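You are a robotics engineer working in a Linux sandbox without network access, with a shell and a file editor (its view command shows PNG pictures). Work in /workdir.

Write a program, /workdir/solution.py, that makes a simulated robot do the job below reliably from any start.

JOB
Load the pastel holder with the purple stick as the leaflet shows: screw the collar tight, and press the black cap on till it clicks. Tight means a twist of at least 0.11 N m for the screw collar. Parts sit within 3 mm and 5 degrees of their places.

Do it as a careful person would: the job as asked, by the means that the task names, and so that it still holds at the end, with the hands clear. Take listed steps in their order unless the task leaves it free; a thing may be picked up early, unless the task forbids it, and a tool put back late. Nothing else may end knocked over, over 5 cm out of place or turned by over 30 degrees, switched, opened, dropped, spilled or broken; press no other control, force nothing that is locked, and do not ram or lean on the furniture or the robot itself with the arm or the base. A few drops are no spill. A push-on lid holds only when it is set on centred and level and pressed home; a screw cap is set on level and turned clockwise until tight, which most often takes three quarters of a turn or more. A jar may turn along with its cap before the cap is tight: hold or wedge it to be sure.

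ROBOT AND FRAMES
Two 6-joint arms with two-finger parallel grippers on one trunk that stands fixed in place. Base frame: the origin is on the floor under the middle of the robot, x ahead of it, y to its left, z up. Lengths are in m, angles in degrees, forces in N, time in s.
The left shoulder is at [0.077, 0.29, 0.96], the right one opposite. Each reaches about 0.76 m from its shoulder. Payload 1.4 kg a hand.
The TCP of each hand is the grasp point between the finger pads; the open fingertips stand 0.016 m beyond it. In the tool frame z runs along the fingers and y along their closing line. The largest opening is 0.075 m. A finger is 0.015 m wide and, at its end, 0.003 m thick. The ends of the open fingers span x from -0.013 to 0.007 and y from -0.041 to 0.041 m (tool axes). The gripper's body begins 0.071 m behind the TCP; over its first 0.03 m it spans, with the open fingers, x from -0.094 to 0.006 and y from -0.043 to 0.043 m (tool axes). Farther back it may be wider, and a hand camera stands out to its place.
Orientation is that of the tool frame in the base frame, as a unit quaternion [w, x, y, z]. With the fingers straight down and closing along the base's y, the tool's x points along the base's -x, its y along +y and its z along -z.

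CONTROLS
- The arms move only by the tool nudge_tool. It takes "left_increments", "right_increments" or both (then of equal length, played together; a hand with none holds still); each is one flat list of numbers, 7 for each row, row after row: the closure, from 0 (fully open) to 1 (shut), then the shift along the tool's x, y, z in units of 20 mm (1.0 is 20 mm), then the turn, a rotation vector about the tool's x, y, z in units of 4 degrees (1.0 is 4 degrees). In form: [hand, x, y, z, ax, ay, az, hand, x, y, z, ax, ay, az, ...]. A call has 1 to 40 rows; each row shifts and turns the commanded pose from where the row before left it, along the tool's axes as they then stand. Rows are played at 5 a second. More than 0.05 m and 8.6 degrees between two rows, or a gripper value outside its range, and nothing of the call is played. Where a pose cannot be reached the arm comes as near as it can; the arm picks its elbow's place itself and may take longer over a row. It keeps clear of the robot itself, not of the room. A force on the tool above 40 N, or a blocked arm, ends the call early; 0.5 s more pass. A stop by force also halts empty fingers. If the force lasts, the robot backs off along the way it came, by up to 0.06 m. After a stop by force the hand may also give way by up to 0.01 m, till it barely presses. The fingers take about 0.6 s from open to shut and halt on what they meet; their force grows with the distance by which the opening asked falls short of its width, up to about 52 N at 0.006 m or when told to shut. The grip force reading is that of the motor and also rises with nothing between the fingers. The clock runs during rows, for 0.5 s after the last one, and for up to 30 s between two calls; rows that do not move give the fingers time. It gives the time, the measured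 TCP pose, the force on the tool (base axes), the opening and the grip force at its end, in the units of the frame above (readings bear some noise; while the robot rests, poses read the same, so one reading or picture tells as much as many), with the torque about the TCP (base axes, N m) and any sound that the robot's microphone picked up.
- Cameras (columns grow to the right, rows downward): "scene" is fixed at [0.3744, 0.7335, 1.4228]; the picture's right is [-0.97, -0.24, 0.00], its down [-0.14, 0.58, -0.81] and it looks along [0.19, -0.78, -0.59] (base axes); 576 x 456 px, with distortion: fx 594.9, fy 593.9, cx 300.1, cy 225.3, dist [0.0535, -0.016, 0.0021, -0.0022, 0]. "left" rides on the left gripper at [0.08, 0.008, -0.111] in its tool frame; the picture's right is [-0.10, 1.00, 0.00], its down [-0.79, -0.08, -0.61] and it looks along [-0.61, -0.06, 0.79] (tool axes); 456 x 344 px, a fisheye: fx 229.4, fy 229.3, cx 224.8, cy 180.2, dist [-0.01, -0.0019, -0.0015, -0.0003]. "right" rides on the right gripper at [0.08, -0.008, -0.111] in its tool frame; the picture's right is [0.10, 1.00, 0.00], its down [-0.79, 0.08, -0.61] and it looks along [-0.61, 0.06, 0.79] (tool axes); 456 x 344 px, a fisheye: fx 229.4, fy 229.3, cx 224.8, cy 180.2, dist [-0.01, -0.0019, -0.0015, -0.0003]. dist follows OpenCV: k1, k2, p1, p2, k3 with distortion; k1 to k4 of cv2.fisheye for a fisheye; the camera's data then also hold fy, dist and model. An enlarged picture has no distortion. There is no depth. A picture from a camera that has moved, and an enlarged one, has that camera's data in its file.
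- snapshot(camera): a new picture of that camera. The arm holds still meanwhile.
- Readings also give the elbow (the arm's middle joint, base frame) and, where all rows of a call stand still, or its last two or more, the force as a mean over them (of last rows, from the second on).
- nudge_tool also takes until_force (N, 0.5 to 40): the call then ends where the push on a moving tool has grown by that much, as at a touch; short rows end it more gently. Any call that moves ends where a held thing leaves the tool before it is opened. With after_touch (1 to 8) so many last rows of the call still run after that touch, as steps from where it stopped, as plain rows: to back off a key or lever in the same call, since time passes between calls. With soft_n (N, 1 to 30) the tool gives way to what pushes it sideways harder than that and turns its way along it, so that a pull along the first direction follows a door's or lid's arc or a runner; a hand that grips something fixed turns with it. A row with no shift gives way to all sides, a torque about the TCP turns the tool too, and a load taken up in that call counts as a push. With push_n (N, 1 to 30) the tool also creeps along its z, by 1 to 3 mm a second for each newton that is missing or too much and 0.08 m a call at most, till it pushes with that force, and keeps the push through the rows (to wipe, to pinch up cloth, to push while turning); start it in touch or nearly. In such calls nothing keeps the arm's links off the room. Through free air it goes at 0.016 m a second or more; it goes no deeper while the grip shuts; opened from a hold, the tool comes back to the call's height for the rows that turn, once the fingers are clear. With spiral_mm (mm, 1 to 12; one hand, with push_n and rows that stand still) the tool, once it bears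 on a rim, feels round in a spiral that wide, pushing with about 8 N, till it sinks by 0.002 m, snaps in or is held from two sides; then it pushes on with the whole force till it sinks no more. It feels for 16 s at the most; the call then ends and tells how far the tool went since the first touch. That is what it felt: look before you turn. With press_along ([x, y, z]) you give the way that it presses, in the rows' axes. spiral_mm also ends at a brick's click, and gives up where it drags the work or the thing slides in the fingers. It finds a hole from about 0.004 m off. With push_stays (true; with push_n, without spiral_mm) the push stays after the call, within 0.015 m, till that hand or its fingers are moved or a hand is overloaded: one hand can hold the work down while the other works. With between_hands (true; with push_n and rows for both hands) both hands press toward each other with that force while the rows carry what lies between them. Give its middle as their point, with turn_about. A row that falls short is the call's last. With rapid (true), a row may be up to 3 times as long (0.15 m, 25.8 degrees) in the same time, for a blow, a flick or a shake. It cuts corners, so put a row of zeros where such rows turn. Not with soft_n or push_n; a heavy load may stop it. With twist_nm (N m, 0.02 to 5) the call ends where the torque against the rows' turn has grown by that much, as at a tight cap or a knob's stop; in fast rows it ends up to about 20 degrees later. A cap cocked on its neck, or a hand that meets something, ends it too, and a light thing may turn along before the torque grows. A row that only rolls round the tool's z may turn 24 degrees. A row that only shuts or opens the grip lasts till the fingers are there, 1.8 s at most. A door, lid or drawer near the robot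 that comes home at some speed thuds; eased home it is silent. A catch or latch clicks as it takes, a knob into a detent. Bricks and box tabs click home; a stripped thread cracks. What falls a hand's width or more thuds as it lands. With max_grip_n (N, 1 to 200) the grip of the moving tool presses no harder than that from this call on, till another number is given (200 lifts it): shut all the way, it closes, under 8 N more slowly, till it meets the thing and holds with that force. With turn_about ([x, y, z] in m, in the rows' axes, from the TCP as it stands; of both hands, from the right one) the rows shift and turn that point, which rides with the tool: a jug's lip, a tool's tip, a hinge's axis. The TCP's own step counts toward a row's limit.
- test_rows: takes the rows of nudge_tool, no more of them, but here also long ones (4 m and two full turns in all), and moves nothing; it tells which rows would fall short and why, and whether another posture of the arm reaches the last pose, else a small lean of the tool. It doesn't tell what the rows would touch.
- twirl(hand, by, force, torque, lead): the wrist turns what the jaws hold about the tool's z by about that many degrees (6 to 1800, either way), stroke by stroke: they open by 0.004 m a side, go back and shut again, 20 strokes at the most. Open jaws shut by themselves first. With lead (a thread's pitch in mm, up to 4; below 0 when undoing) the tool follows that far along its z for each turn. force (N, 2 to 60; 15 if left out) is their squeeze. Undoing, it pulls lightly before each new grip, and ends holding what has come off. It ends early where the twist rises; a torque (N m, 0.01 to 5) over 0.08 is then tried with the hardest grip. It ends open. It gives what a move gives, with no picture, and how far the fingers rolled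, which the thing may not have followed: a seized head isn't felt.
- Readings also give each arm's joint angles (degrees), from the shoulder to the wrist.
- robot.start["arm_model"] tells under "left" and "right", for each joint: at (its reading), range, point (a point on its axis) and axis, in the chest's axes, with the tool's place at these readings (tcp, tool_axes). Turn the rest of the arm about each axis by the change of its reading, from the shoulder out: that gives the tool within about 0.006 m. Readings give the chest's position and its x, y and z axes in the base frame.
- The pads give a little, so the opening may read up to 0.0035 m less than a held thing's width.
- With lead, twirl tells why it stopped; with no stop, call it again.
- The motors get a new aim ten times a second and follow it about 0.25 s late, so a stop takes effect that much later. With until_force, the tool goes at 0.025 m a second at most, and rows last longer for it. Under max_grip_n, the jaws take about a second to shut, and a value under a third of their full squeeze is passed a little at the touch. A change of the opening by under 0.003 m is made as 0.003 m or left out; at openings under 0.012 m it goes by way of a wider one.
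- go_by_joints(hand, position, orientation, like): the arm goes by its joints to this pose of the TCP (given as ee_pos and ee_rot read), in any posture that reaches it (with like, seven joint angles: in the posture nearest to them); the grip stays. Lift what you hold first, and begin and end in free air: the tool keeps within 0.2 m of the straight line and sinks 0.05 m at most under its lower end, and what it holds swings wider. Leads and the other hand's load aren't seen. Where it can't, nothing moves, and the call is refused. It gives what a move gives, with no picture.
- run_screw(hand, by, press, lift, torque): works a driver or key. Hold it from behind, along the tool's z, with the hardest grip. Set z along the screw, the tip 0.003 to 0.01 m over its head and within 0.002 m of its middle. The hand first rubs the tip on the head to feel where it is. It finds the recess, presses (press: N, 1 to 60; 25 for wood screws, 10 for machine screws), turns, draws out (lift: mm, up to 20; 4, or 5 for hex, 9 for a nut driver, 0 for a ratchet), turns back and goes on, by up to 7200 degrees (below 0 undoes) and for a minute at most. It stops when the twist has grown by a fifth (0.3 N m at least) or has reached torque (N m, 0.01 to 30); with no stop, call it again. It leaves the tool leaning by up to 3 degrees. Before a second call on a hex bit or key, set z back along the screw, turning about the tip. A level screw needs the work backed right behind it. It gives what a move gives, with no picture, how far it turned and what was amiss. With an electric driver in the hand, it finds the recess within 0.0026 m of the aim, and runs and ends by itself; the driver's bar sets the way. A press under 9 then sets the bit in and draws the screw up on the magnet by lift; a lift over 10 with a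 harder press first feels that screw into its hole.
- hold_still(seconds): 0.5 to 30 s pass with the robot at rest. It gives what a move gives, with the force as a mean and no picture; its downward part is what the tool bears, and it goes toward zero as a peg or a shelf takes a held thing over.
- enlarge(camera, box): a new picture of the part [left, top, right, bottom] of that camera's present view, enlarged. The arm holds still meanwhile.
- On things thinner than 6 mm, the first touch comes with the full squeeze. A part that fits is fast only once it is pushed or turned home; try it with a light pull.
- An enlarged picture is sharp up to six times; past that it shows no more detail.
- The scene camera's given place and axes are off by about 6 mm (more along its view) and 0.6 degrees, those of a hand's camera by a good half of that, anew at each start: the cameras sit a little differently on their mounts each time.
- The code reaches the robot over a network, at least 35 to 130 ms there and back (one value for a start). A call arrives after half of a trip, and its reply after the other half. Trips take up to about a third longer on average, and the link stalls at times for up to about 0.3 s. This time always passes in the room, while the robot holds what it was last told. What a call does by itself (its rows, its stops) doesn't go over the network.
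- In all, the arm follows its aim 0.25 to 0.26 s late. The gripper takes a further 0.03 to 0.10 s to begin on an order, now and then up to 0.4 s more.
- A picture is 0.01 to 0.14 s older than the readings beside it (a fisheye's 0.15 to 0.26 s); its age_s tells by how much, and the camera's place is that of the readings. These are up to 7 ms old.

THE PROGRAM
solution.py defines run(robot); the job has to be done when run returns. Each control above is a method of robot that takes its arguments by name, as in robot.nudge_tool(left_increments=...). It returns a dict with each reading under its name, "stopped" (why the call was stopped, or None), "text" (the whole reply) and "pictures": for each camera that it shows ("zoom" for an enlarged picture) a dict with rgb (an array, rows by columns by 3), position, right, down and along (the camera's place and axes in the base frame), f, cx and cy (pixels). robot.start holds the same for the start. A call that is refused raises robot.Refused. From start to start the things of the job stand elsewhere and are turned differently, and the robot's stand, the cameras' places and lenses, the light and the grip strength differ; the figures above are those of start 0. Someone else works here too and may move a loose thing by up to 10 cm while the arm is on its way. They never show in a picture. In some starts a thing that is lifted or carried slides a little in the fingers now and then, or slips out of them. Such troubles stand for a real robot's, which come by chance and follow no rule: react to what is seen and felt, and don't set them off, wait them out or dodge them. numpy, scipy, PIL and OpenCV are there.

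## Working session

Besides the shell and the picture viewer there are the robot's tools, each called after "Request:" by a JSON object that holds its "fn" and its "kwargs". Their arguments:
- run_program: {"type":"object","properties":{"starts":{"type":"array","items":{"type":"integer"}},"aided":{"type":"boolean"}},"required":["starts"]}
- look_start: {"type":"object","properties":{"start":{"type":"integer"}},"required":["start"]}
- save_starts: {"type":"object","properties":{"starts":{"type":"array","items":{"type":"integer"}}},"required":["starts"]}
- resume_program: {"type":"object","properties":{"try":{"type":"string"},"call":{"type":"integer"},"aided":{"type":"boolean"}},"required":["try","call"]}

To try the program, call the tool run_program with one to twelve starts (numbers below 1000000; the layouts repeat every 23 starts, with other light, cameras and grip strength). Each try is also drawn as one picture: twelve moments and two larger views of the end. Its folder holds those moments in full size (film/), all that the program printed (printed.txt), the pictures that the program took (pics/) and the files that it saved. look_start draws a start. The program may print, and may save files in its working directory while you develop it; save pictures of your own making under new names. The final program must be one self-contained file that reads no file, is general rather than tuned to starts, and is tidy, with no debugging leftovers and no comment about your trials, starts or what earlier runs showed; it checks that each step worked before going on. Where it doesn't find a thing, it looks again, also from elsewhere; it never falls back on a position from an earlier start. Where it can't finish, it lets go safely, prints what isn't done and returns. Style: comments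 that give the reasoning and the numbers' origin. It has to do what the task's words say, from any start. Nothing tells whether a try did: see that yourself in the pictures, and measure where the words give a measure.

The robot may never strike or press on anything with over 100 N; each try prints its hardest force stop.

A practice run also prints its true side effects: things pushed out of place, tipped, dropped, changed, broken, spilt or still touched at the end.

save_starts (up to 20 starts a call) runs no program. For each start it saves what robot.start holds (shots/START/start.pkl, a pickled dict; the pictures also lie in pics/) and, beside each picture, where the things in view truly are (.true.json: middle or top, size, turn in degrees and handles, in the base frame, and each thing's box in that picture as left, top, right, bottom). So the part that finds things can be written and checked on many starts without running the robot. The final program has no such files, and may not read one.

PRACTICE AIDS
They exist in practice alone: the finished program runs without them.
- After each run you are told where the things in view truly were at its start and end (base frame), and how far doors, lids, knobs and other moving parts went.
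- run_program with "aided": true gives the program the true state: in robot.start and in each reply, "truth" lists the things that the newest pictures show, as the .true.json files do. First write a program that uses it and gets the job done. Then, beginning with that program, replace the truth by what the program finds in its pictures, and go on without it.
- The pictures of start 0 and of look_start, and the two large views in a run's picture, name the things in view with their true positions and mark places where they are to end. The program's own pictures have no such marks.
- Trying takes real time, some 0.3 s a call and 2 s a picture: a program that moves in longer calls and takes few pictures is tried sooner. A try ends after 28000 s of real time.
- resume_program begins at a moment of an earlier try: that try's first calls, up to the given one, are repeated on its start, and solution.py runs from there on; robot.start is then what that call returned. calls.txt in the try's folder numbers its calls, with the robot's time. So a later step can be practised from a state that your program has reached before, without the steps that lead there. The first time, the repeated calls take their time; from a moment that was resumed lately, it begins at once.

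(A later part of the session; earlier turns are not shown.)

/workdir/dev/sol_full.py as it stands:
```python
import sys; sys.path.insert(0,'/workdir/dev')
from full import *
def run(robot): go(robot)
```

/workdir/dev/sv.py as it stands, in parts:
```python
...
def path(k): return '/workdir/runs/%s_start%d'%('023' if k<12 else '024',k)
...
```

```bash
cd /workdir && n=$(grep -n "PRINT" runs/042_start87/log.txt | head -1 | cut -d: -f1); sed -n "$((n-22)),$((n+22))p" runs/042_start87/log.txt | cut -c1-260; echo ------; n=$(grep -n "PRINT" runs/042_start82/log.txt | head -1 | cut -d: -f1); sed -n "$((n-14)),$((n+8))p" runs/042_start82/log.txt | cut -c1-260; cat runs/042_start82/printed.txt
```

```text
   #267 t497 r [568.3 -47.5 875.1] F [-4.3 -4.8 -2.3] M [0.0, -0.08, -0.04] op 33/52  
   #268 t498 r [568.4 -47.7 875.3] F [ 0.  -0.1 -0.2] M [0.0, -0.01, 0.0] op 60/0  
   #269 t504 r [573.9 -53.4 876.6] F [-2.2  0.   0.4] M [-0.02, 0.0, -0.03] op 60/0  
   #270 t505 r [572.  -53.4 876.2] F [-4.1 -0.7  0.4] M [-0.03, 0.0, -0.01] op 32/53  
   #271 t507 r [571.5 -54.  873.9] F [-4.8 -0.8  5.8] M [0.09, -0.09, -0.02] op 32/53  
   #272 t512 r [565.8 -46.3 871.9] F [-4.  -3.2  8.7] M [0.01, 0.0, 0.06] op 32/53  
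   #273 t514 r [568.4 -46.8 875.2] F [-4.8 -4.2 -2.3] M [0.01, -0.07, -0.05] op 32/53  
   #274 t515 r [568.4 -47.5 875.5] F [-0.   0.  -0.2] M [-0.02, 0.0, -0.03] op 60/0  
   #275 t521 r [574.4 -52.9 876.2] F [-0.3  0.2  0.7] M [-0.03, 0.01, -0.05] op 60/0  
   #276 t523 r [573.1 -52.9 876.5] F [-1.2 -0.1  0.5] M [-0.02, -0.01, -0.08] op 33/53  
   #277 t524 r [572.9 -52.9 874. ] F [-3.2 -0.3  6. ] M [0.09, -0.24, 0.01] op 33/53  
   #278 t530 r [565.4 -47.2 872.2] F [-3.2 -4.4  9.7] M [-0.05, 0.05, 0.1] op 33/53  
   #279 t531 r [568.3 -48.3 875.5] F [-2.  -2.4 -0.6] M [-0.03, -0.05, -0.05] op 33/53  
   #280 t533 r [568.3 -48.6 875.5] F [-0.2 -0.1  0. ] M [0.02, -0.03, -0.01] op 60/0  
   #281 t539 r [574.  -52.2 876.3] F [-4.4 -1.3 -1.1] M [-0.03, -0.02, -0.04] op 60/0  
   #282 t541 r [573.  -52.6 876.4] F [-2.1 -0.1 -0.1] M [-0.02, -0.03, -0.04] op 33/53  
   #283 t542 r [573.1 -52.4 874. ] F [-6.2 -1.6  6. ] M [0.08, -0.29, 0.01] op 33/53  
   #284 t548 r [566.7 -46.9 872.2] F [-4.2 -4.2  9.5] M [-0.01, -0.03, 0.09] op 32/50  
   #285 t550 r [569.9 -47.4 875.9] F [-3.6 -3.  -1. ] M [-0.05, -0.08, -0.03] op 32/51  
   #286 t551 r [570.2 -47.8 875.9] F [-0.1 -0.3 -0.3] M [-0.01, -0.04, -0.01] op 60/0  
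   #287 t553 r [564.1 -39.5 923. ] F [-0.3 -0.9  1.1] M [0.03, 0.01, 0.06] op 60/0  {'right hand out of reach, approached as far as the arm can': "row 7 (row 7: the arm can't take that pose from this posture; short by 0.008 m and 0.0 degrees)"}
   #288 t554 r go_by_joints [560.8 -42.7 909.7] F [-0.8  0.3 -1.6] M [-0.02, 0.04, 0.0] op 60/0  
PRINT the right arm was stopped: row 7 (row 7: the arm can't take that pose from this posture; short by 0.008 m and 0.0 degrees)
> recover #288
   #289 t555 l [ 193.1  380.8 1006.8] F [ 0.2  0.  -0.2] M [0.0, 0.01, 0.01] op 75/0  
> lay_aside left #289
< lay_aside None cpu 0.0
> lay_aside left #289
< lay_aside None cpu 0.0
   #290 t556 r [561.8 -42.5 913.7] F [-1.7 -1.  -0.3] M [0.04, -0.07, -0.01] op 60/0  
   #291 t559 r [564.3 -41.1 966.8] F [-2.  -0.8 -0.5] M [0.03, 0.02, 0.02] op 60/0  
> lay_aside right #291
< lay_aside None cpu 0.0
   #292 t566 r [ 208.4 -380.2 1007.8] F [-1.   0.4  0.3] M [0.04, 0.02, 0.02] op 60/0  
   #293 t566 r go_by_joints [ 208.7 -379.8 1007.8] F [-1.2  0.5 -0.8] M [-0.01, 0.03, 0.01] op 60/0  
> lay_aside right #293
< lay_aside None cpu 0.0
< recover None cpu 0.1
> fasten #293
> track_board #293
  CAL scene wood_step 156 156 chi 0.0 [-0.2 -0.1 -0. ] [-0.  0. -0.]
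  < board_shift T[0.2 0.  0. ] z[  0.   0. 100.] x[100.   0.   0.] cpu 0.0
< track_board None cpu 0.0
> tighten 1.2000 #294
> sweep [523.6 610.9 698.1] 1.0472 #294
------
   #347 t648 l [ 441.7 -168.1  772.5] F [ 0.7 -1.   0.3] M [0.06, -0.03, -0.01] op 46/0  
  < miss 0.0067 cpu 0.0
   #348 t650 l [ 446.3 -174.1  777.9] F [ 0.7 -0.9 -0.1] M [-0.07, 0.0, 0.0] op 46/0  
   #349 t651 l [ 445.8 -174.9  777.8] F [ 0.4 -1.1 -0.6] M [-0.01, 0.01, 0.0] op 46/0  
  < miss 0.0029 cpu 0.0
   #350 t653 l [ 446.8 -172.1  776.7] F [ 0.7 -1.  -0.2] M [0.02, 0.04, -0.05] op 46/0  
   #351 t654 l [ 446.7 -172.3  776.6] F [-0.3  0.2 -0.1] M [-0.01, -0.05, -0.04] op 46/0  
  < miss 0.0011 cpu 0.0
   #352 t656 l [ 444.7 -170.   768.1] F [-0.8  0.9  1.7] M [0.03, 0.03, 0.02] op 46/0  
   #353 t658 l [ 444.6 -169.   765.4] F [-0.8  0.6  1.8] M [-0.02, 0.01, 0.02] op 46/0  
   #354 t659 l [ 444.6 -169.3  766.2] F [-0.5  0.6  0.5] M [-0.01, 0.05, -0.01] op 46/0  
  < sink 0.0004 cpu 0.0
   #355 t662 l [ 444.4 -169.5  766.3] F [0.  0.3 0.3] M [0.04, 0.01, 0.0] op 26/18  
   #356 t664 l [ 444.2 -167.3  798.5] F [ 2.3 -2.4 -1.1] M [0.05, 0.0, 0.0] op 15/0 STOP stopped in row 9 (left hand): the held thing left the tool; the commanded pose is now the measured one 
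PRINT the left arm was stopped: stopped in row 9 (left hand): the held thing left the tool; the commanded pose is now the measured one
> recover #356
   #357 t665 l [ 443.9 -167.3  798. ] F [ 0.1 -0.2 -0. ] M [0.0, -0.01, -0.01] op 0/7  
   #358 t668 l [ 429.5 -158.6  839.8] F [ 1.1  0.4 -0.9] M [0.0, 0.01, 0.01] op 0/8  
> lay_aside left #358
< lay_aside None cpu 0.0
   #359 t675 l [ 213.   386.8 1003.7] F [ 1.2  0.4 -0.6] M [0.03, -0.02, 0.0] op 0/7  
   #360 t675 l go_by_joints [ 212.9  387.  1004. ] F [ 1.  -0.9 -0.9] M [0.0, -0.01, 0.02] op 0/7  
> lay_aside left #360
the left arm was stopped: stopped in row 9 (left hand): the held thing left the tool; the commanded pose is no
```

Request:
{"fn": "run_program", "kwargs": {"starts": [92,93,94,95,96,97,98,99,100,101,102,103]}}

```text
start 92: the program ran to its end; ended at 746 s after 443 calls; force stops 0; side effects: none; picture: runs/043_start92/film.png
truly, at the start (base frame, m): collet middle [0.523, 0.067, 0.762], turned -34.0 degrees; purple pastel stick middle [0.651, 0.21, 0.775], turned -68.0 degrees; screw collar middle [0.517, -0.136, 0.76], turned -56.0 degrees; holder cap middle [0.482, -0.055, 0.762], turned -81.0 degrees; red duster middle [0.569, -0.603, 0.754], its own corners [[0.652, -0.542, 0.741], [0.648, -0.656, 0.741], [0.578, -0.717, 0.741], [0.448, -0.573, 0.741]], 42% lying open; orange pastel stick middle [0.587, 0.175, 0.775], turned -90.0 degrees; holder barrel middle [0.617, 0.1, 0.8], turned -90.0 degrees; loading board middle [0.587, 0.1, 0.76], turned -90.0 degrees
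truly, at the end (base frame, m): screw collar middle [0.617, 0.1, 0.861], turned -165.0 degrees; holder cap middle [0.617, 0.1, 0.887], turned -156.0 degrees

start 93: the program ran to its end; ended at 919 s after 481 calls; force stops 0; side effects: none; picture: runs/043_start93/film.png
truly, at the start (base frame, m): collet middle [0.39, -0.039, 0.762], turned 70.0 degrees; purple pastel stick middle [0.488, 0.288, 0.775], turned 94.0 degrees; screw collar middle [0.344, 0.058, 0.763], turned 62.0 degrees; holder cap middle [0.42, -0.149, 0.754], turned -132.0 degrees; orange pastel stick middle [0.437, 0.175, 0.775], turned -90.0 degrees; holder barrel middle [0.467, 0.1, 0.8], turned -90.0 degrees; red duster middle [0.419, -0.603, 0.754], its own corners [[0.502, -0.542, 0.741], [0.498, -0.656, 0.741], [0.428, -0.717, 0.741], [0.298, -0.573, 0.741]], 42% lying open; loading board middle [0.437, 0.1, 0.76], turned -90.0 degrees; teal pastel stick middle [0.437, 0.275, 0.775], turned -90.0 degrees; orange duster middle [0.599, -0.439, 0.755], its own corners [[0.618, -0.413, 0.741], [0.629, -0.497, 0.741], [0.558, -0.391, 0.741], [0.543, -0.328, 0.741]], 35% lying open
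truly, at the end (base frame, m): screw collar middle [0.467, 0.1, 0.861], turned -120.0 degrees; holder cap middle [0.467, 0.1, 0.887], turned -65.0 degrees; teal pastel stick middle [0.437, 0.275, 0.775], turned -90.0 degrees; orange pastel stick middle [0.437, 0.175, 0.775], turned -90.0 degrees; red duster middle [0.419, -0.603, 0.754], its own corners [[0.502, -0.542, 0.741], [0.498, -0.656, 0.741], [0.428, -0.717, 0.741], [0.298, -0.573, 0.741]], 42% lying open; holder barrel middle [0.467, 0.1, 0.8], turned 76.0 degrees; loading board middle [0.437, 0.1, 0.76], turned -90.0 degrees
the cap is no longer where it was

start 94: the program ran to its end; ended at 834 s after 477 calls; force stops 0; side effects: none; picture: runs/043_start94/film.png
truly, at the start (base frame, m): collet middle [0.44, -0.296, 0.754], turned 147.0 degrees; purple pastel stick middle [0.449, 0.109, 0.775], turned 121.0 degrees; screw collar middle [0.415, -0.187, 0.763], turned -74.0 degrees; holder cap middle [0.508, -0.259, 0.762], turned 49.0 degrees; teal pastel stick middle [0.487, 0.125, 0.775], turned -90.0 degrees; holder barrel middle [0.517, -0.05, 0.8], turned -90.0 degrees; loading board middle [0.487, -0.05, 0.76], turned -90.0 degrees; orange pastel stick middle [0.487, 0.025, 0.775], turned -90.0 degrees; yellow painting shirt middle [0.472, 0.585, 0.764], its own corners (two of the hem, then the upper outer ends) [[0.447, 0.612, 0.741], [0.434, 0.564, 0.742], [0.496, 0.494, 0.741], [0.377, 0.663, 0.743]], the middle of its top edge [0.474, 0.626, 0.741], 25% lying open
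truly, at the end (base frame, m): screw collar middle [0.518, -0.05, 0.861], turned 100.0 degrees; holder cap middle [0.518, -0.05, 0.887], turned -107.0 degrees; yellow painting shirt middle [0.472, 0.585, 0.764], its own corners (two of the hem, then the upper outer ends) [[0.447, 0.612, 0.741], [0.434, 0.564, 0.742], [0.496, 0.494, 0.741], [0.377, 0.663, 0.743]], the middle of its top edge [0.474, 0.626, 0.741], 25% lying open; teal pastel stick middle [0.487, 0.125, 0.775], turned -90.0 degrees
the collet is no longer where it was

start 95: the program ran to its end; ended at 746 s after 413 calls; force stops 0; side effects: none; picture: runs/043_start95/film.png
truly, at the start (base frame, m): collet middle [0.475, -0.028, 0.762], turned -131.0 degrees; purple pastel stick middle [0.391, 0.175, 0.775], turned 81.0 degrees; screw collar middle [0.483, -0.09, 0.763], turned 124.0 degrees; holder cap middle [0.567, -0.114, 0.762], turned -97.0 degrees; orange pastel stick middle [0.487, 0.125, 0.775], turned -90.0 degrees; teal pastel stick middle [0.487, 0.225, 0.775], turned -90.0 degrees; holder barrel middle [0.517, 0.05, 0.8], turned -90.0 degrees; loading board middle [0.487, 0.05, 0.76], turned -90.0 degrees
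truly, at the end (base frame, m): screw collar middle [0.517, 0.05, 0.861], turned -79.0 degrees; holder cap middle [0.517, 0.05, 0.887], turned -152.0 degrees; teal pastel stick middle [0.488, 0.225, 0.775], turned -90.0 degrees; orange pastel stick middle [0.488, 0.125, 0.775], turned -90.0 degrees; red duster middle [0.469, -0.653, 0.754], its own corners [[0.552, -0.592, 0.741], [0.549, -0.706, 0.741], [0.478, -0.767, 0.741], [0.348, -0.623, 0.741]], 42% lying open

start 96: the program ran to its end; ended at 826 s after 436 calls; force stops 0; side effects: none; picture: runs/043_start96/film.png
truly, at the start (base frame, m): collet middle [0.467, 0.023, 0.762], turned 132.0 degrees; purple pastel stick middle [0.437, 0.2, 0.775], turned -143.0 degrees; screw collar middle [0.624, -0.03, 0.756], turned -91.0 degrees; holder cap middle [0.393, -0.01, 0.762], turned 42.0 degrees; orange pastel stick middle [0.487, 0.125, 0.775], turned -90.0 degrees; teal pastel stick middle [0.487, 0.225, 0.775], turned -90.0 degrees; holder barrel middle [0.517, 0.05, 0.8], turned -90.0 degrees; loading board middle [0.487, 0.05, 0.76], turned -90.0 degrees
truly, at the end (base frame, m): screw collar middle [0.517, 0.051, 0.861], turned -23.0 degrees; holder cap middle [0.517, 0.051, 0.887], turned -97.0 degrees; teal pastel stick middle [0.487, 0.226, 0.775], turned -90.0 degrees; orange pastel stick middle [0.487, 0.126, 0.775], turned -90.0 degrees

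start 97: the program ran to its end; ended at 737 s after 402 calls; force stops 0; side effects: none; picture: runs/043_start97/film.png
truly, at the start (base frame, m): collet middle [0.406, -0.128, 0.762], turned -86.0 degrees; purple pastel stick middle [0.537, 0.09, 0.775], turned -108.0 degrees; screw collar middle [0.538, -0.064, 0.763], turned 100.0 degrees; holder cap middle [0.439, -0.081, 0.762], turned 34.0 degrees; orange pastel stick middle [0.487, 0.075, 0.775], turned -90.0 degrees; holder barrel middle [0.517, 0.0, 0.8], turned -90.0 degrees; teal pastel stick middle [0.487, 0.175, 0.775], turned -90.0 degrees; loading board middle [0.487, 0.0, 0.76], turned -90.0 degrees
truly, at the end (base frame, m): screw collar middle [0.517, 0.0, 0.861], turned -128.0 degrees; holder cap middle [0.517, 0.0, 0.887], turned -87.0 degrees; teal pastel stick middle [0.488, 0.175, 0.775], turned -90.0 degrees

start 98: the program ran to its end; ended at 854 s after 477 calls; force stops 0; side effects: none; picture: runs/043_start98/film.png
truly, at the start (base frame, m): collet middle [0.448, -0.153, 0.762], turned 146.0 degrees; purple pastel stick middle [0.5, 0.043, 0.775], turned -117.0 degrees; screw collar middle [0.525, -0.157, 0.763], turned -28.0 degrees; holder cap middle [0.495, -0.27, 0.762], turned -163.0 degrees; teal pastel stick middle [0.537, 0.075, 0.775], turned -90.0 degrees; orange pastel stick middle [0.537, -0.025, 0.775], turned -90.0 degrees; holder barrel middle [0.567, -0.1, 0.8], turned -90.0 degrees; loading board middle [0.537, -0.1, 0.76], turned -90.0 degrees
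truly, at the end (base frame, m): screw collar middle [0.568, -0.1, 0.861], turned 148.0 degrees; holder cap middle [0.568, -0.1, 0.887], turned -74.0 degrees; yellow painting shirt middle [0.522, 0.535, 0.764], its own corners (two of the hem, then the upper outer ends) [[0.497, 0.562, 0.741], [0.484, 0.514, 0.742], [0.546, 0.444, 0.741], [0.427, 0.613, 0.743]], the middle of its top edge [0.524, 0.576, 0.741], 25% lying open

start 99: the program ran to its end; ended at 809 s after 441 calls; force stops 0; side effects: none; picture: runs/043_start99/film.png
truly, at the start (base frame, m): collet middle [0.52, -0.161, 0.762], turned -56.0 degrees; purple pastel stick middle [0.447, 0.054, 0.775], turned 62.0 degrees; screw collar middle [0.505, -0.11, 0.763], turned -38.0 degrees; holder cap middle [0.399, -0.181, 0.754], turned 176.0 degrees; teal pastel stick middle [0.537, 0.075, 0.775], turned -90.0 degrees; orange pastel stick middle [0.537, -0.025, 0.775], turned -90.0 degrees; holder barrel middle [0.567, -0.1, 0.8], turned -90.0 degrees; loading board middle [0.537, -0.1, 0.76], turned -90.0 degrees
truly, at the end (base frame, m): screw collar middle [0.567, -0.099, 0.861], turned 120.0 degrees; holder cap middle [0.567, -0.099, 0.887], turned -81.0 degrees

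start 100: the program ran to its end; ended at 948 s after 542 calls; force stops 0; side effects: none; picture: runs/043_start100/film.png
truly, at the start (base frame, m): collet middle [0.399, -0.147, 0.75], turned 90.0 degrees; purple pastel stick middle [0.468, 0.147, 0.775], turned 60.0 degrees; screw collar middle [0.439, -0.037, 0.763], turned 8.0 degrees; holder cap middle [0.51, -0.123, 0.762], turned -27.0 degrees; orange pastel stick middle [0.537, 0.075, 0.775], turned -90.0 degrees; holder barrel middle [0.567, 0.0, 0.8], turned -90.0 degrees; teal pastel stick middle [0.537, 0.175, 0.775], turned -90.0 degrees; loading board middle [0.537, 0.0, 0.76], turned -90.0 degrees
truly, at the end (base frame, m): screw collar middle [0.568, 0.001, 0.861], turned -116.0 degrees; holder cap middle [0.568, 0.001, 0.887], turned 106.0 degrees; teal pastel stick middle [0.537, 0.176, 0.775], turned -90.0 degrees

start 101: the program ran to its end; ended at 781 s after 422 calls; force stops 0; side effects: none; picture: runs/043_start101/film.png
truly, at the start (base frame, m): collet middle [0.462, -0.195, 0.75], turned 1.0 degrees; purple pastel stick middle [0.421, 0.173, 0.775], turned 16.0 degrees; screw collar middle [0.394, -0.042, 0.763], turned 3.0 degrees; holder cap middle [0.573, -0.134, 0.762], turned -43.0 degrees; orange pastel stick middle [0.487, 0.125, 0.775], turned -90.0 degrees; holder barrel middle [0.517, 0.05, 0.8], turned -90.0 degrees; teal pastel stick middle [0.487, 0.225, 0.775], turned -90.0 degrees; loading board middle [0.487, 0.05, 0.76], turned -90.0 degrees
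truly, at the end (base frame, m): screw collar middle [0.517, 0.05, 0.861], turned -170.0 degrees; holder cap middle [0.517, 0.05, 0.887], turned -135.0 degrees; teal pastel stick middle [0.487, 0.225, 0.775], turned -90.0 degrees; orange pastel stick middle [0.487, 0.125, 0.775], turned -90.0 degrees; red duster middle [0.469, -0.653, 0.754], its own corners [[0.552, -0.592, 0.741], [0.549, -0.706, 0.741], [0.478, -0.767, 0.741], [0.348, -0.623, 0.741]], 42% lying open

start 102: the program ran to its end; ended at 836 s after 450 calls; force stops 0; side effects: none; picture: runs/043_start102/film.png
truly, at the start (base frame, m): collet middle [0.46, -0.165, 0.762], turned -171.0 degrees; purple pastel stick middle [0.413, 0.162, 0.775], turned -116.0 degrees; screw collar middle [0.441, 0.011, 0.763], turned -137.0 degrees; holder cap middle [0.585, -0.097, 0.762], turned 167.0 degrees; orange pastel stick middle [0.487, 0.125, 0.775], turned -90.0 degrees; teal pastel stick middle [0.487, 0.225, 0.775], turned -90.0 degrees; holder barrel middle [0.517, 0.05, 0.8], turned -90.0 degrees; loading board middle [0.487, 0.05, 0.76], turned -90.0 degrees
truly, at the end (base frame, m): screw collar middle [0.517, 0.05, 0.861], turned 30.0 degrees; holder cap middle [0.517, 0.05, 0.887], turned -39.0 degrees; teal pastel stick middle [0.487, 0.225, 0.775], turned -90.0 degrees; orange pastel stick middle [0.487, 0.125, 0.775], turned -90.0 degrees; red duster middle [0.469, -0.653, 0.754], its own corners [[0.552, -0.592, 0.741], [0.549, -0.706, 0.741], [0.478, -0.767, 0.741], [0.348, -0.623, 0.741]], 42% lying open

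start 103: the program ran to its end; ended at 844 s after 464 calls; force stops 0; side effects: none; picture: runs/043_start103/film.png
truly, at the start (base frame, m): collet middle [0.381, -0.238, 0.762], turned -153.0 degrees; purple pastel stick middle [0.529, 0.009, 0.775], turned -112.0 degrees; screw collar middle [0.457, -0.308, 0.763], turned -38.0 degrees; holder cap middle [0.345, -0.192, 0.762], turned 120.0 degrees; orange pastel stick middle [0.437, -0.025, 0.775], turned -90.0 degrees; teal pastel stick middle [0.437, 0.075, 0.775], turned -90.0 degrees; holder barrel middle [0.467, -0.1, 0.8], turned -90.0 degrees; loading board middle [0.437, -0.1, 0.76], turned -90.0 degrees
truly, at the end (base frame, m): screw collar middle [0.468, -0.1, 0.861], turned 137.0 degrees; holder cap middle [0.468, -0.1, 0.887], turned -161.0 degrees; yellow painting shirt middle [0.422, 0.535, 0.764], its own corners (two of the hem, then the upper outer ends) [[0.397, 0.562, 0.741], [0.384, 0.514, 0.742], [0.446, 0.444, 0.741], [0.327, 0.613, 0.743]], the middle of its top edge [0.424, 0.576, 0.741], 25% lying open; holder barrel middle [0.468, -0.1, 0.8], turned 54.0 degrees; teal pastel stick middle [0.439, 0.075, 0.775], turned -90.0 degrees
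```

```bash
cd /workdir; ls runs/043_start94 runs/043_start94/film; ls runs/043_start94/pics | wc -l; ls runs/043_start94/pics | tail -12; tail -14 runs/043_start94/calls.txt | cut -c1-250
```

```text
runs/043_start94:
calls.txt
film
film.png
pics
printed.txt
solution.py

runs/043_start94/film:
00_0s.png
01_28s.png
02_77s.png
03_117s.png
04_162s.png
05_218s.png
06_323s.png
07_428s.png
08_528s.png
09_623s.png
10_754s.png
11_834s.png
260
497_right.json
497_right.png
501_left.json
501_left.png
502_zoom.json
502_zoom.png
503_zoom.json
503_zoom.png
504_scene.json
504_scene.png
509_right.json
509_right.png
464 809.9 s nudge_tool
465 812.9 s nudge_tool
466 814.5 s nudge_tool
467 816.2 s nudge_tool
468 817.8 s nudge_tool
469 819.4 s nudge_tool
470 821.0 s nudge_tool
471 822.2 s nudge_tool
472 823.2 s nudge_tool
473 825.8 s nudge_tool
474 827.0 s nudge_tool
475 828.2 s nudge_tool
476 833.1 s nudge_tool
477 833.9 s go_by_joints
```

View /workdir/runs/043_start94/film.png

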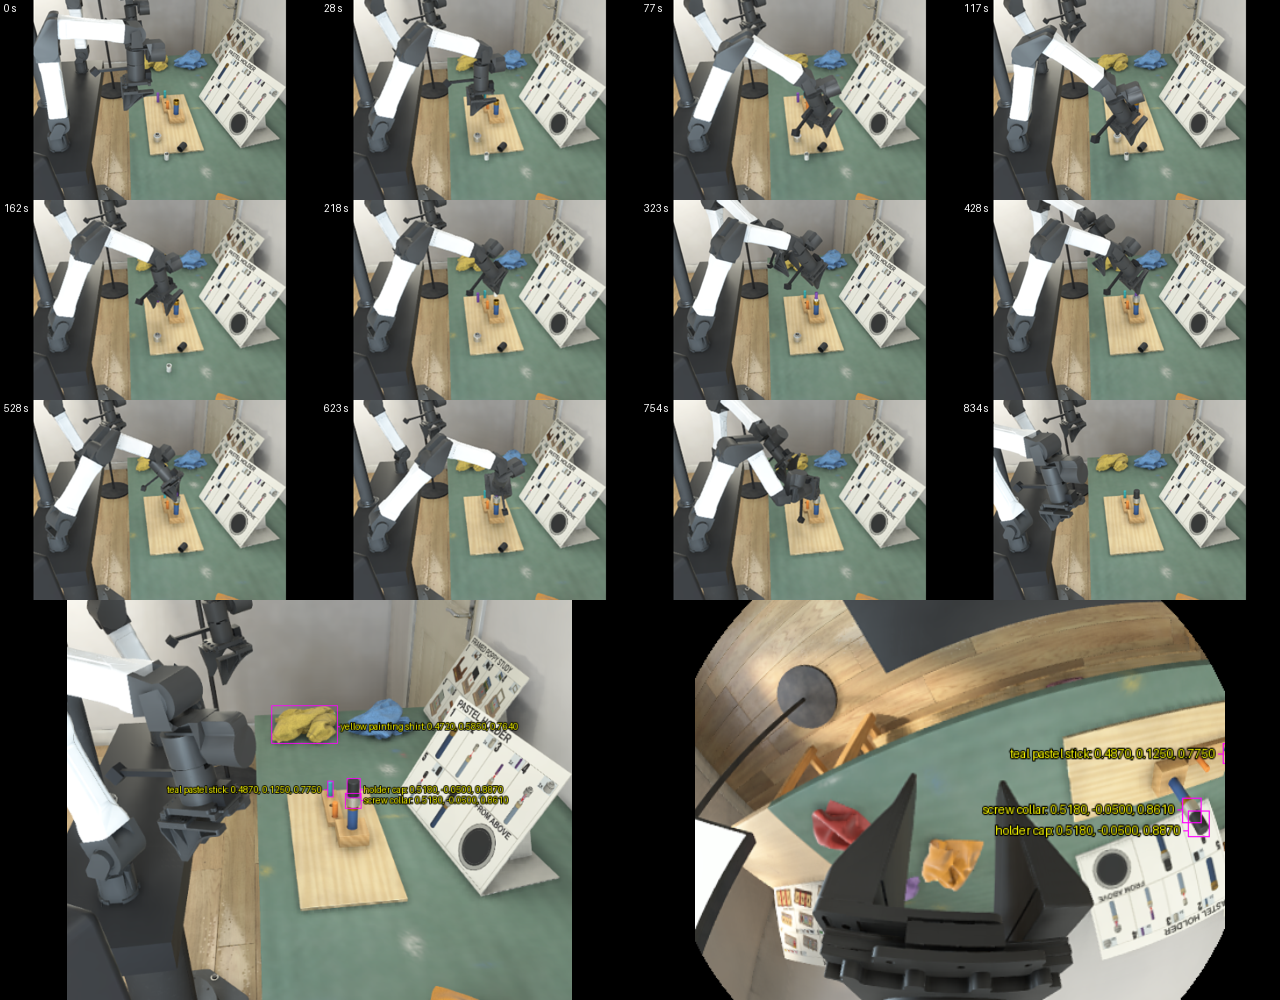

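```bash
cd /workdir && cat runs/043_start94/pics/503_zoom.json | head -c 600; echo; cat > dev/t89.py <<'EOF'
import sys,glob,os,cv2,numpy as np,re
cols=[]
for d in sorted(glob.glob('/workdir/runs/%s_*'%sys.argv[1]),key=lambda d:int(d.split('start')[1])):
    z=sorted(int(os.path.basename(f).split('_')[0]) for f in glob.glob(d+'/pics/*_zoom.png'))
    g=int(np.argmax(np.diff(z)))   # the screwing has no enlarged pictures
    pairs=[a for a,b in zip(z,z[1:]) if b==a+1]
    # the first pair of the collar's insertion: walk back from the screwing to a gap with a single zoom
    k=g
    while k>1 and (z[k] in pairs or z[k]-1 in pairs): k-=1
    pick=[z[k+1],z[g+1],z[-1]]
    ims=[cv2.resize(cv2.imread(d+'/pics/%03d_zoom.png'%n),(250,250)) for n in pick]
    cv2.putText(ims[0],d.split('start')[1],(4,22),0,.7,(0,0,255),2); cols.append(np.vstack(ims))
while len(cols)%6: cols.append(cols[0]*0)
cv2.imwrite('/workdir/dev/out/m.png',np.vstack([np.hstack(cols[i:i+6]) for i in range(0,len(cols),6)]))
EOF
python3 dev/t89.py 043
```

```text
{"position": [0.4177, 0.1394, 0.9398], "right": [0.902, 0.4307, 0.0279], "down": [0.0224, -0.1112, 0.9935], "along": [0.4311, -0.8956, -0.1099], "f": 739.3, "cx": 180.9, "cy": 416.2, "age_s": 0.202}
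```

View /workdir/dev/out/m.png

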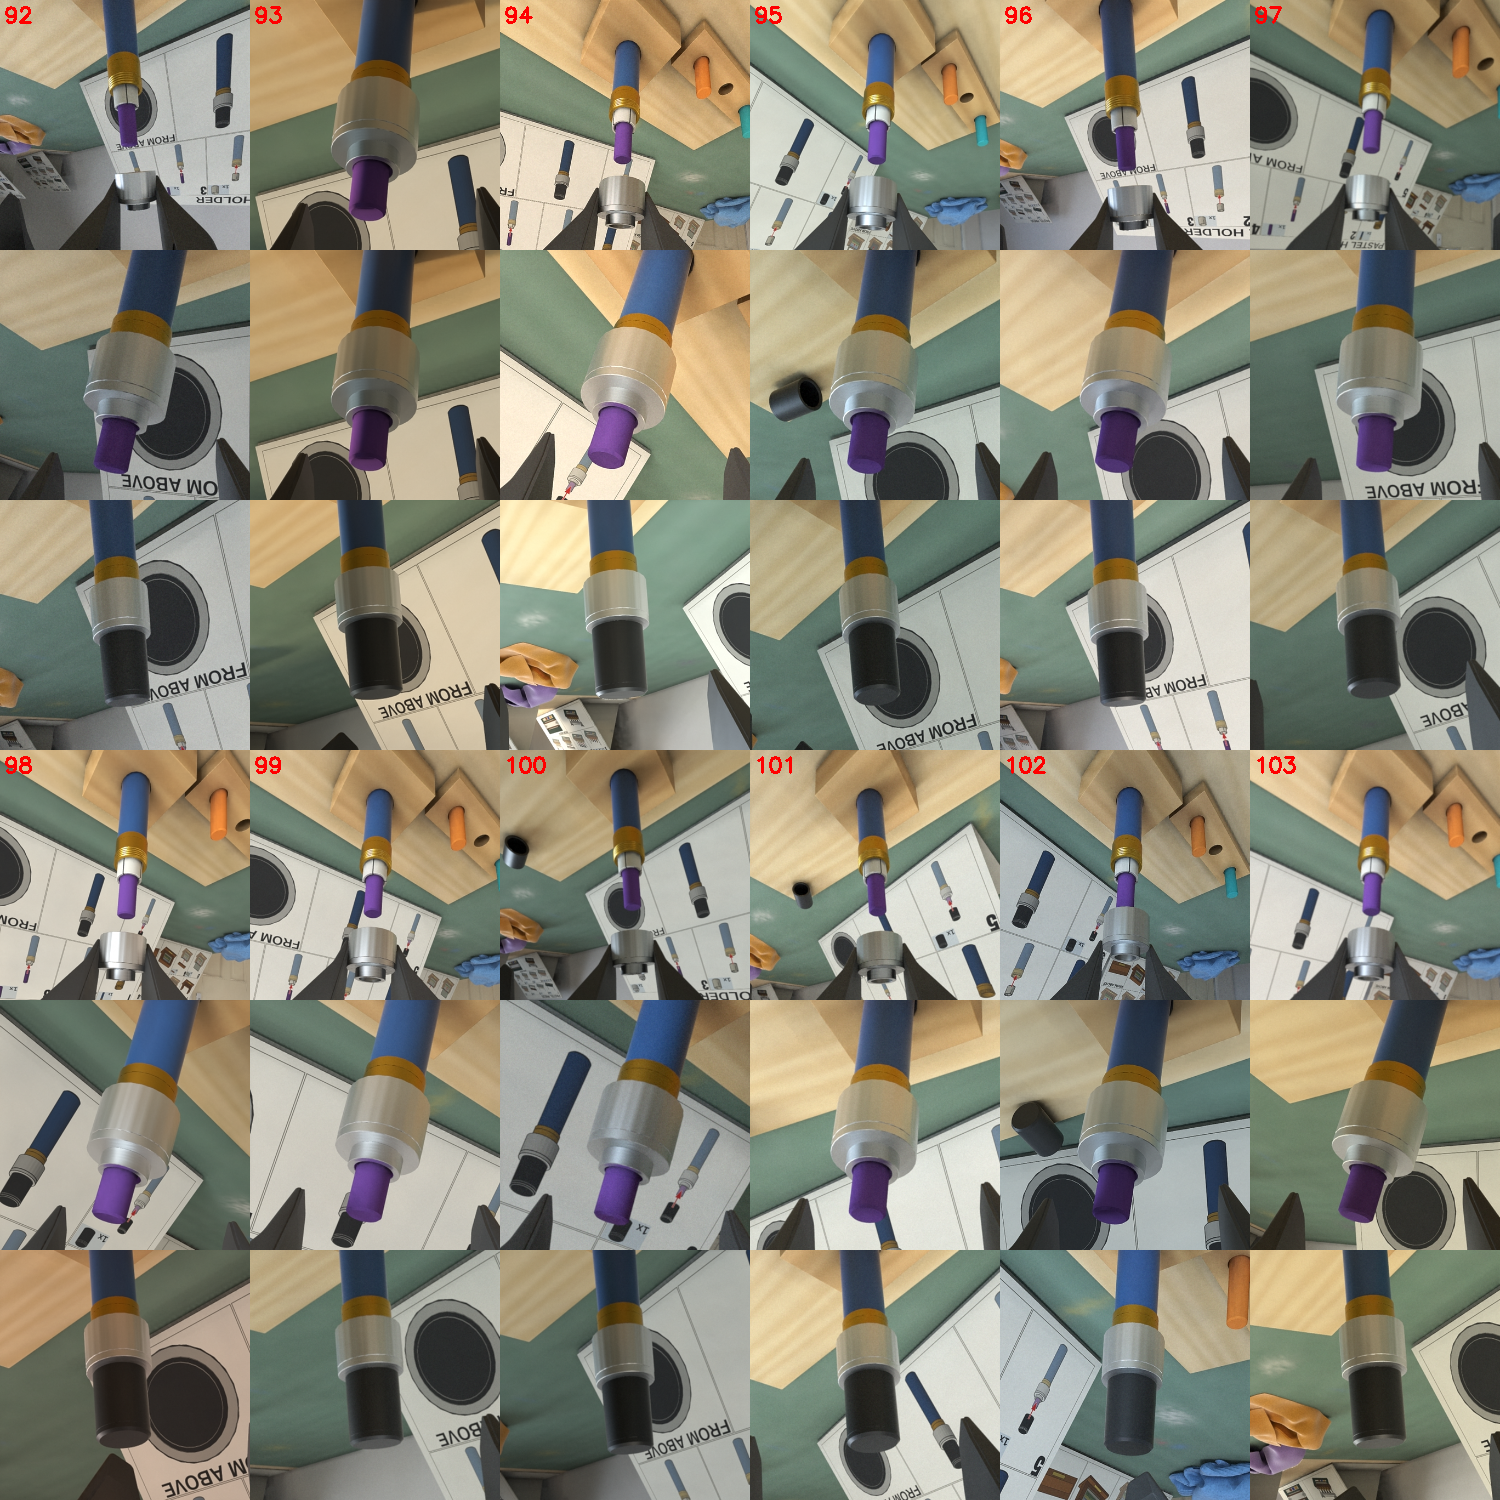

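Request:
{"fn": "run_program", "kwargs": {"starts": [104,105,106,107,108,109,110,111,112,113,114,115]}}

```text
start 104: the program ran to its end; ended at 740 s after 398 calls; force stops 0; side effects: none; picture: runs/044_start104/film.png
truly, at the start (base frame, m): collet middle [0.583, 0.004, 0.762], turned -36.0 degrees; purple pastel stick middle [0.444, 0.212, 0.775], turned 69.0 degrees; screw collar middle [0.388, -0.079, 0.763], turned 125.0 degrees; holder cap middle [0.434, 0.018, 0.762], turned -133.0 degrees; orange pastel stick middle [0.487, 0.125, 0.775], turned -90.0 degrees; teal pastel stick middle [0.487, 0.225, 0.775], turned -90.0 degrees; holder barrel middle [0.517, 0.05, 0.8], turned -90.0 degrees; loading board middle [0.487, 0.05, 0.76], turned -90.0 degrees
truly, at the end (base frame, m): screw collar middle [0.517, 0.05, 0.861], turned -56.0 degrees; holder cap middle [0.517, 0.05, 0.887], turned 135.0 degrees; teal pastel stick middle [0.487, 0.225, 0.775], turned -90.0 degrees; orange pastel stick middle [0.487, 0.125, 0.775], turned -90.0 degrees

start 105: the program ran to its end; ended at 808 s after 432 calls; force stops 0; side effects: none; picture: runs/044_start105/film.png
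truly, at the start (base frame, m): collet middle [0.455, -0.039, 0.762], turned -80.0 degrees; purple pastel stick middle [0.564, 0.183, 0.775], turned 89.0 degrees; screw collar middle [0.572, -0.063, 0.763], turned 164.0 degrees; holder cap middle [0.46, -0.175, 0.754], turned 62.0 degrees; holder barrel middle [0.517, 0.1, 0.8], turned -90.0 degrees; orange pastel stick middle [0.487, 0.175, 0.775], turned -90.0 degrees; loading board middle [0.487, 0.1, 0.76], turned -90.0 degrees; teal pastel stick middle [0.487, 0.275, 0.775], turned -90.0 degrees
truly, at the end (base frame, m): screw collar middle [0.517, 0.1, 0.861], turned -55.0 degrees; holder cap middle [0.517, 0.1, 0.887], turned 52.0 degrees; teal pastel stick middle [0.488, 0.275, 0.775], turned -90.0 degrees; orange pastel stick middle [0.488, 0.175, 0.775], turned -90.0 degrees; red duster middle [0.469, -0.603, 0.754], its own corners [[0.552, -0.542, 0.741], [0.548, -0.656, 0.741], [0.478, -0.717, 0.741], [0.348, -0.573, 0.741]], 42% lying open

start 106: the program ran to its end; ended at 834 s after 452 calls; force stops 0; side effects: none; picture: runs/044_start106/film.png
truly, at the start (base frame, m): collet middle [0.43, -0.055, 0.762], turned -12.0 degrees; purple pastel stick middle [0.396, 0.158, 0.775], turned 178.0 degrees; screw collar middle [0.332, -0.131, 0.763], turned 66.0 degrees; holder cap middle [0.546, 0.026, 0.762], turned 149.0 degrees; orange pastel stick middle [0.437, 0.125, 0.775], turned -90.0 degrees; holder barrel middle [0.467, 0.05, 0.8], turned -90.0 degrees; loading board middle [0.437, 0.05, 0.76], turned -90.0 degrees; teal pastel stick middle [0.437, 0.225, 0.775], turned -90.0 degrees
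truly, at the end (base frame, m): screw collar middle [0.467, 0.05, 0.861], turned -99.0 degrees; holder cap middle [0.467, 0.05, 0.887], turned -162.0 degrees; teal pastel stick middle [0.438, 0.225, 0.775], turned -90.0 degrees; orange pastel stick middle [0.438, 0.125, 0.775], turned -90.0 degrees; yellow painting shirt middle [0.422, 0.685, 0.764], its own corners (two of the hem, then the upper outer ends) [[0.397, 0.712, 0.741], [0.384, 0.664, 0.742], [0.446, 0.594, 0.741], [0.327, 0.763, 0.743]], the middle of its top edge [0.424, 0.726, 0.741], 25% lying open; red duster middle [0.419, -0.653, 0.754], its own corners [[0.502, -0.592, 0.741], [0.498, -0.706, 0.741], [0.428, -0.767, 0.741], [0.298, -0.623, 0.741]], 42% lying open

start 107: the program ran to its end; ended at 831 s after 478 calls; force stops 0; side effects: none; picture: runs/044_start107/film.png
truly, at the start (base frame, m): collet middle [0.556, -0.129, 0.762], turned -23.0 degrees; purple pastel stick middle [0.416, 0.071, 0.775], turned 81.0 degrees; screw collar middle [0.47, -0.3, 0.755], turned 111.0 degrees; holder cap middle [0.397, -0.244, 0.762], turned -45.0 degrees; orange pastel stick middle [0.487, 0.025, 0.775], turned -90.0 degrees; teal pastel stick middle [0.487, 0.125, 0.775], turned -90.0 degrees; holder barrel middle [0.517, -0.05, 0.8], turned -90.0 degrees; loading board middle [0.487, -0.05, 0.76], turned -90.0 degrees
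truly, at the end (base frame, m): screw collar middle [0.518, -0.05, 0.861], turned -33.0 degrees; holder cap middle [0.518, -0.05, 0.887], turned -164.0 degrees; teal pastel stick middle [0.487, 0.126, 0.775], turned -90.0 degrees

start 108: the program ran to its end; ended at 839 s after 447 calls; force stops 0; side effects: none; picture: runs/044_start108/film.png
truly, at the start (base frame, m): collet middle [0.512, -0.093, 0.762], turned -23.0 degrees; purple pastel stick middle [0.467, 0.202, 0.775], turned -96.0 degrees; screw collar middle [0.369, -0.134, 0.76], turned -141.0 degrees; holder cap middle [0.522, 0.099, 0.762], turned 100.0 degrees; holder barrel middle [0.467, 0.1, 0.8], turned -90.0 degrees; orange pastel stick middle [0.437, 0.175, 0.775], turned -90.0 degrees; loading board middle [0.437, 0.1, 0.76], turned -90.0 degrees; teal pastel stick middle [0.437, 0.275, 0.775], turned -90.0 degrees
truly, at the end (base frame, m): screw collar middle [0.467, 0.1, 0.861], turned 62.0 degrees; holder cap middle [0.467, 0.1, 0.887], turned -103.0 degrees; teal pastel stick middle [0.437, 0.276, 0.775], turned -90.0 degrees; orange pastel stick middle [0.438, 0.176, 0.775], turned -90.0 degrees; red duster middle [0.419, -0.603, 0.754], its own corners [[0.502, -0.542, 0.741], [0.498, -0.656, 0.741], [0.428, -0.717, 0.741], [0.298, -0.573, 0.741]], 42% lying open; holder barrel middle [0.467, 0.1, 0.8], turned 53.0 degrees; loading board middle [0.438, 0.101, 0.76], turned -90.0 degrees

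start 109: the program ran to its end; ended at 970 s after 557 calls; force stops 0; side effects: none; picture: runs/044_start109/film.png
truly, at the start (base frame, m): collet middle [0.576, -0.084, 0.762], turned -4.0 degrees; purple pastel stick middle [0.535, 0.207, 0.775], turned 35.0 degrees; screw collar middle [0.405, -0.228, 0.761], turned -43.0 degrees; holder cap middle [0.433, -0.149, 0.762], turned -136.0 degrees; orange pastel stick middle [0.487, 0.075, 0.775], turned -90.0 degrees; holder barrel middle [0.517, 0.0, 0.8], turned -90.0 degrees; teal pastel stick middle [0.487, 0.175, 0.775], turned -90.0 degrees; loading board middle [0.487, 0.0, 0.76], turned -90.0 degrees
truly, at the end (base frame, m): screw collar middle [0.517, 0.0, 0.861], turned -162.0 degrees; holder cap middle [0.517, 0.0, 0.887], turned -84.0 degrees; teal pastel stick middle [0.488, 0.175, 0.775], turned -90.0 degrees; yellow painting shirt middle [0.471, 0.635, 0.764], its own corners (two of the hem, then the upper outer ends) [[0.447, 0.662, 0.741], [0.434, 0.614, 0.742], [0.496, 0.544, 0.741], [0.376, 0.713, 0.743]], the middle of its top edge [0.474, 0.676, 0.741], 25% lying open

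start 110: the program ran to its end; ended at 827 s after 469 calls; force stops 0; side effects: none; picture: runs/044_start110/film.png
truly, at the start (base frame, m): collet middle [0.466, -0.212, 0.762], turned 32.0 degrees; purple pastel stick middle [0.463, 0.063, 0.775], turned -141.0 degrees; screw collar middle [0.525, -0.223, 0.763], turned 85.0 degrees; holder cap middle [0.517, -0.087, 0.762], turned 100.0 degrees; orange pastel stick middle [0.537, 0.025, 0.775], turned -90.0 degrees; teal pastel stick middle [0.537, 0.125, 0.775], turned -90.0 degrees; holder barrel middle [0.567, -0.05, 0.8], turned -90.0 degrees; loading board middle [0.537, -0.05, 0.76], turned -90.0 degrees
truly, at the end (base frame, m): screw collar middle [0.568, -0.049, 0.861], turned -96.0 degrees; holder cap middle [0.568, -0.049, 0.887], turned -46.0 degrees; yellow painting shirt middle [0.521, 0.585, 0.764], its own corners (two of the hem, then the upper outer ends) [[0.497, 0.612, 0.741], [0.484, 0.564, 0.742], [0.546, 0.494, 0.741], [0.426, 0.663, 0.743]], the middle of its top edge [0.524, 0.626, 0.741], 25% lying open
the right arm was stopped: stopped in row 12 (right hand): the held thing left the tool; the commanded pose is now the measured one

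start 111: the program ran to its end; ended at 933 s after 551 calls; force stops 0; side effects: none; picture: runs/044_start111/film.png
truly, at the start (base frame, m): collet middle [0.486, -0.178, 0.762], turned 38.0 degrees; purple pastel stick middle [0.534, 0.15, 0.775], turned 59.0 degrees; screw collar middle [0.455, -0.096, 0.763], turned 101.0 degrees; holder cap middle [0.484, -0.288, 0.757], turned -128.0 degrees; orange pastel stick middle [0.487, 0.025, 0.775], turned -90.0 degrees; teal pastel stick middle [0.487, 0.125, 0.775], turned -90.0 degrees; holder barrel middle [0.517, -0.05, 0.8], turned -90.0 degrees; loading board middle [0.487, -0.05, 0.76], turned -90.0 degrees
truly, at the end (base frame, m): screw collar middle [0.517, -0.05, 0.861], turned -100.0 degrees; holder cap middle [0.517, -0.05, 0.887], turned 106.0 degrees; yellow painting shirt middle [0.471, 0.585, 0.764], its own corners (two of the hem, then the upper outer ends) [[0.447, 0.612, 0.741], [0.434, 0.564, 0.742], [0.496, 0.494, 0.741], [0.376, 0.663, 0.743]], the middle of its top edge [0.474, 0.626, 0.741], 25% lying open
the cap is no longer where it was

start 112: the program ran to its end; ended at 898 s after 500 calls; force stops 0; side effects: none; picture: runs/044_start112/film.png
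truly, at the start (base frame, m): collet middle [0.478, -0.012, 0.762], turned -74.0 degrees; purple pastel stick middle [0.571, 0.211, 0.775], turned -126.0 degrees; screw collar middle [0.556, -0.229, 0.761], turned 74.0 degrees; holder cap middle [0.489, -0.084, 0.762], turned -40.0 degrees; orange pastel stick middle [0.537, 0.075, 0.775], turned -90.0 degrees; teal pastel stick middle [0.537, 0.175, 0.775], turned -90.0 degrees; holder barrel middle [0.567, 0.0, 0.8], turned -90.0 degrees; loading board middle [0.537, 0.0, 0.76], turned -90.0 degrees
truly, at the end (base frame, m): screw collar middle [0.568, 0.0, 0.861], turned 73.0 degrees; holder cap middle [0.568, 0.0, 0.887], turned -165.0 degrees

start 113: the program ran to its end; ended at 676 s after 377 calls; force stops 0; side effects: none; picture: runs/044_start113/film.png
truly, at the start (base frame, m): collet middle [0.553, -0.121, 0.762], turned -45.0 degrees; purple pastel stick middle [0.508, 0.164, 0.775], turned 144.0 degrees; screw collar middle [0.522, -0.21, 0.763], turned 84.0 degrees; holder cap middle [0.407, -0.103, 0.754], turned 143.0 degrees; orange pastel stick middle [0.537, 0.075, 0.775], turned -90.0 degrees; teal pastel stick middle [0.537, 0.175, 0.775], turned -90.0 degrees; holder barrel middle [0.567, 0.0, 0.8], turned -90.0 degrees; loading board middle [0.537, 0.0, 0.76], turned -90.0 degrees
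truly, at the end (base frame, m): purple pastel stick middle [0.566, 0.0, 0.867], turned 133.0 degrees; screw collar middle [0.566, -0.001, 0.865], turned 104.0 degrees; holder cap middle [0.407, -0.103, 0.754], turned 143.0 degrees
the right arm cannot reach [ 0.577 -0.018  0.912]
the right arm cannot reach [ 0.577 -0.018  0.912]
the right arm cannot reach [ 0.577 -0.018  0.912]
the right arm cannot reach [ 0.577 -0.018  0.912]
the right arm cannot reach [ 0.577 -0.018  0.912]
the right arm cannot reach [ 0.577 -0.018  0.912]
the right arm cannot reach [ 0.577 -0.018  0.912]
the right arm cannot reach [ 0.577 -0.018  0.912]
the right arm cannot reach [ 0.577 -0.018  0.912]
the right arm cannot reach [ 0.577 -0.018  0.912]
the right arm cannot reach [ 0.577 -0.018  0.912]
the right arm cannot reach [ 0.577 -0.018  0.912]
the right arm cannot reach [ 0.577 -0.018  0.912]
the right arm cannot reach [ 0.577 -0.018  0.912]
the right arm cannot reach [ 0.577 -0.018  0.912]
Not done, as too much has gone wrong: screwing the collar on tight, pressing the cap on

start 114: the program ran to its end; ended at 877 s after 480 calls; force stops 0; side effects: none; picture: runs/044_start114/film.png
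truly, at the start (base frame, m): collet middle [0.469, 0.0, 0.762], turned -80.0 degrees; purple pastel stick middle [0.516, 0.191, 0.775], turned -108.0 degrees; screw collar middle [0.423, 0.03, 0.763], turned 70.0 degrees; holder cap middle [0.585, -0.072, 0.762], turned 150.0 degrees; orange pastel stick middle [0.487, 0.125, 0.775], turned -90.0 degrees; teal pastel stick middle [0.487, 0.225, 0.775], turned -90.0 degrees; holder barrel middle [0.517, 0.05, 0.8], turned -90.0 degrees; loading board middle [0.487, 0.05, 0.76], turned -90.0 degrees
truly, at the end (base frame, m): screw collar middle [0.517, 0.05, 0.861], turned -124.0 degrees; holder cap middle [0.517, 0.05, 0.887], turned 78.0 degrees; teal pastel stick middle [0.487, 0.225, 0.775], turned -90.0 degrees
the collet is no longer where it was

start 115: the program ran to its end; ended at 649 s after 377 calls; force stops 0; side effects: none; picture: runs/044_start115/film.png
truly, at the start (base frame, m): collet middle [0.523, 0.067, 0.762], turned -34.0 degrees; purple pastel stick middle [0.651, 0.21, 0.775], turned -68.0 degrees; screw collar middle [0.517, -0.136, 0.76], turned -56.0 degrees; holder cap middle [0.482, -0.055, 0.762], turned -81.0 degrees; orange pastel stick middle [0.587, 0.175, 0.775], turned -90.0 degrees; holder barrel middle [0.617, 0.1, 0.8], turned -90.0 degrees; teal pastel stick middle [0.587, 0.275, 0.775], turned -90.0 degrees; loading board middle [0.587, 0.1, 0.76], turned -90.0 degrees
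truly, at the end (base frame, m): purple pastel stick middle [0.617, 0.101, 0.867], turned -88.0 degrees; screw collar middle [0.617, 0.1, 0.865], turned -16.0 degrees; holder cap middle [0.485, -0.055, 0.762], turned -4.0 degrees
the left arm cannot reach [0.61  0.078 0.912]
the left arm cannot reach [0.61  0.078 0.912]
the left arm cannot reach [0.61  0.078 0.912]
the left arm cannot reach [0.61  0.078 0.912]
the left arm cannot reach [0.61  0.078 0.912]
the left arm cannot reach [0.61  0.078 0.912]
the left arm cannot reach [0.61  0.078 0.912]
the left arm cannot reach [0.61  0.078 0.912]
the left arm cannot reach [0.61  0.078 0.912]
the left arm cannot reach [0.61  0.078 0.912]
the left arm cannot reach [0.61  0.078 0.912]
the left arm cannot reach [0.61  0.078 0.912]
the left arm cannot reach [0.61  0.078 0.912]
the left arm cannot reach [0.61  0.078 0.912]
the left arm cannot reach [0.61  0.078 0.912]
Not done, as too much has gone wrong: screwing the collar on tight, pressing the cap on
```

```bash
cd /workdir && cp solution.py dev/final_v1.py && cp dev/sol_full.py solution.py
```

```text
(no output)
```

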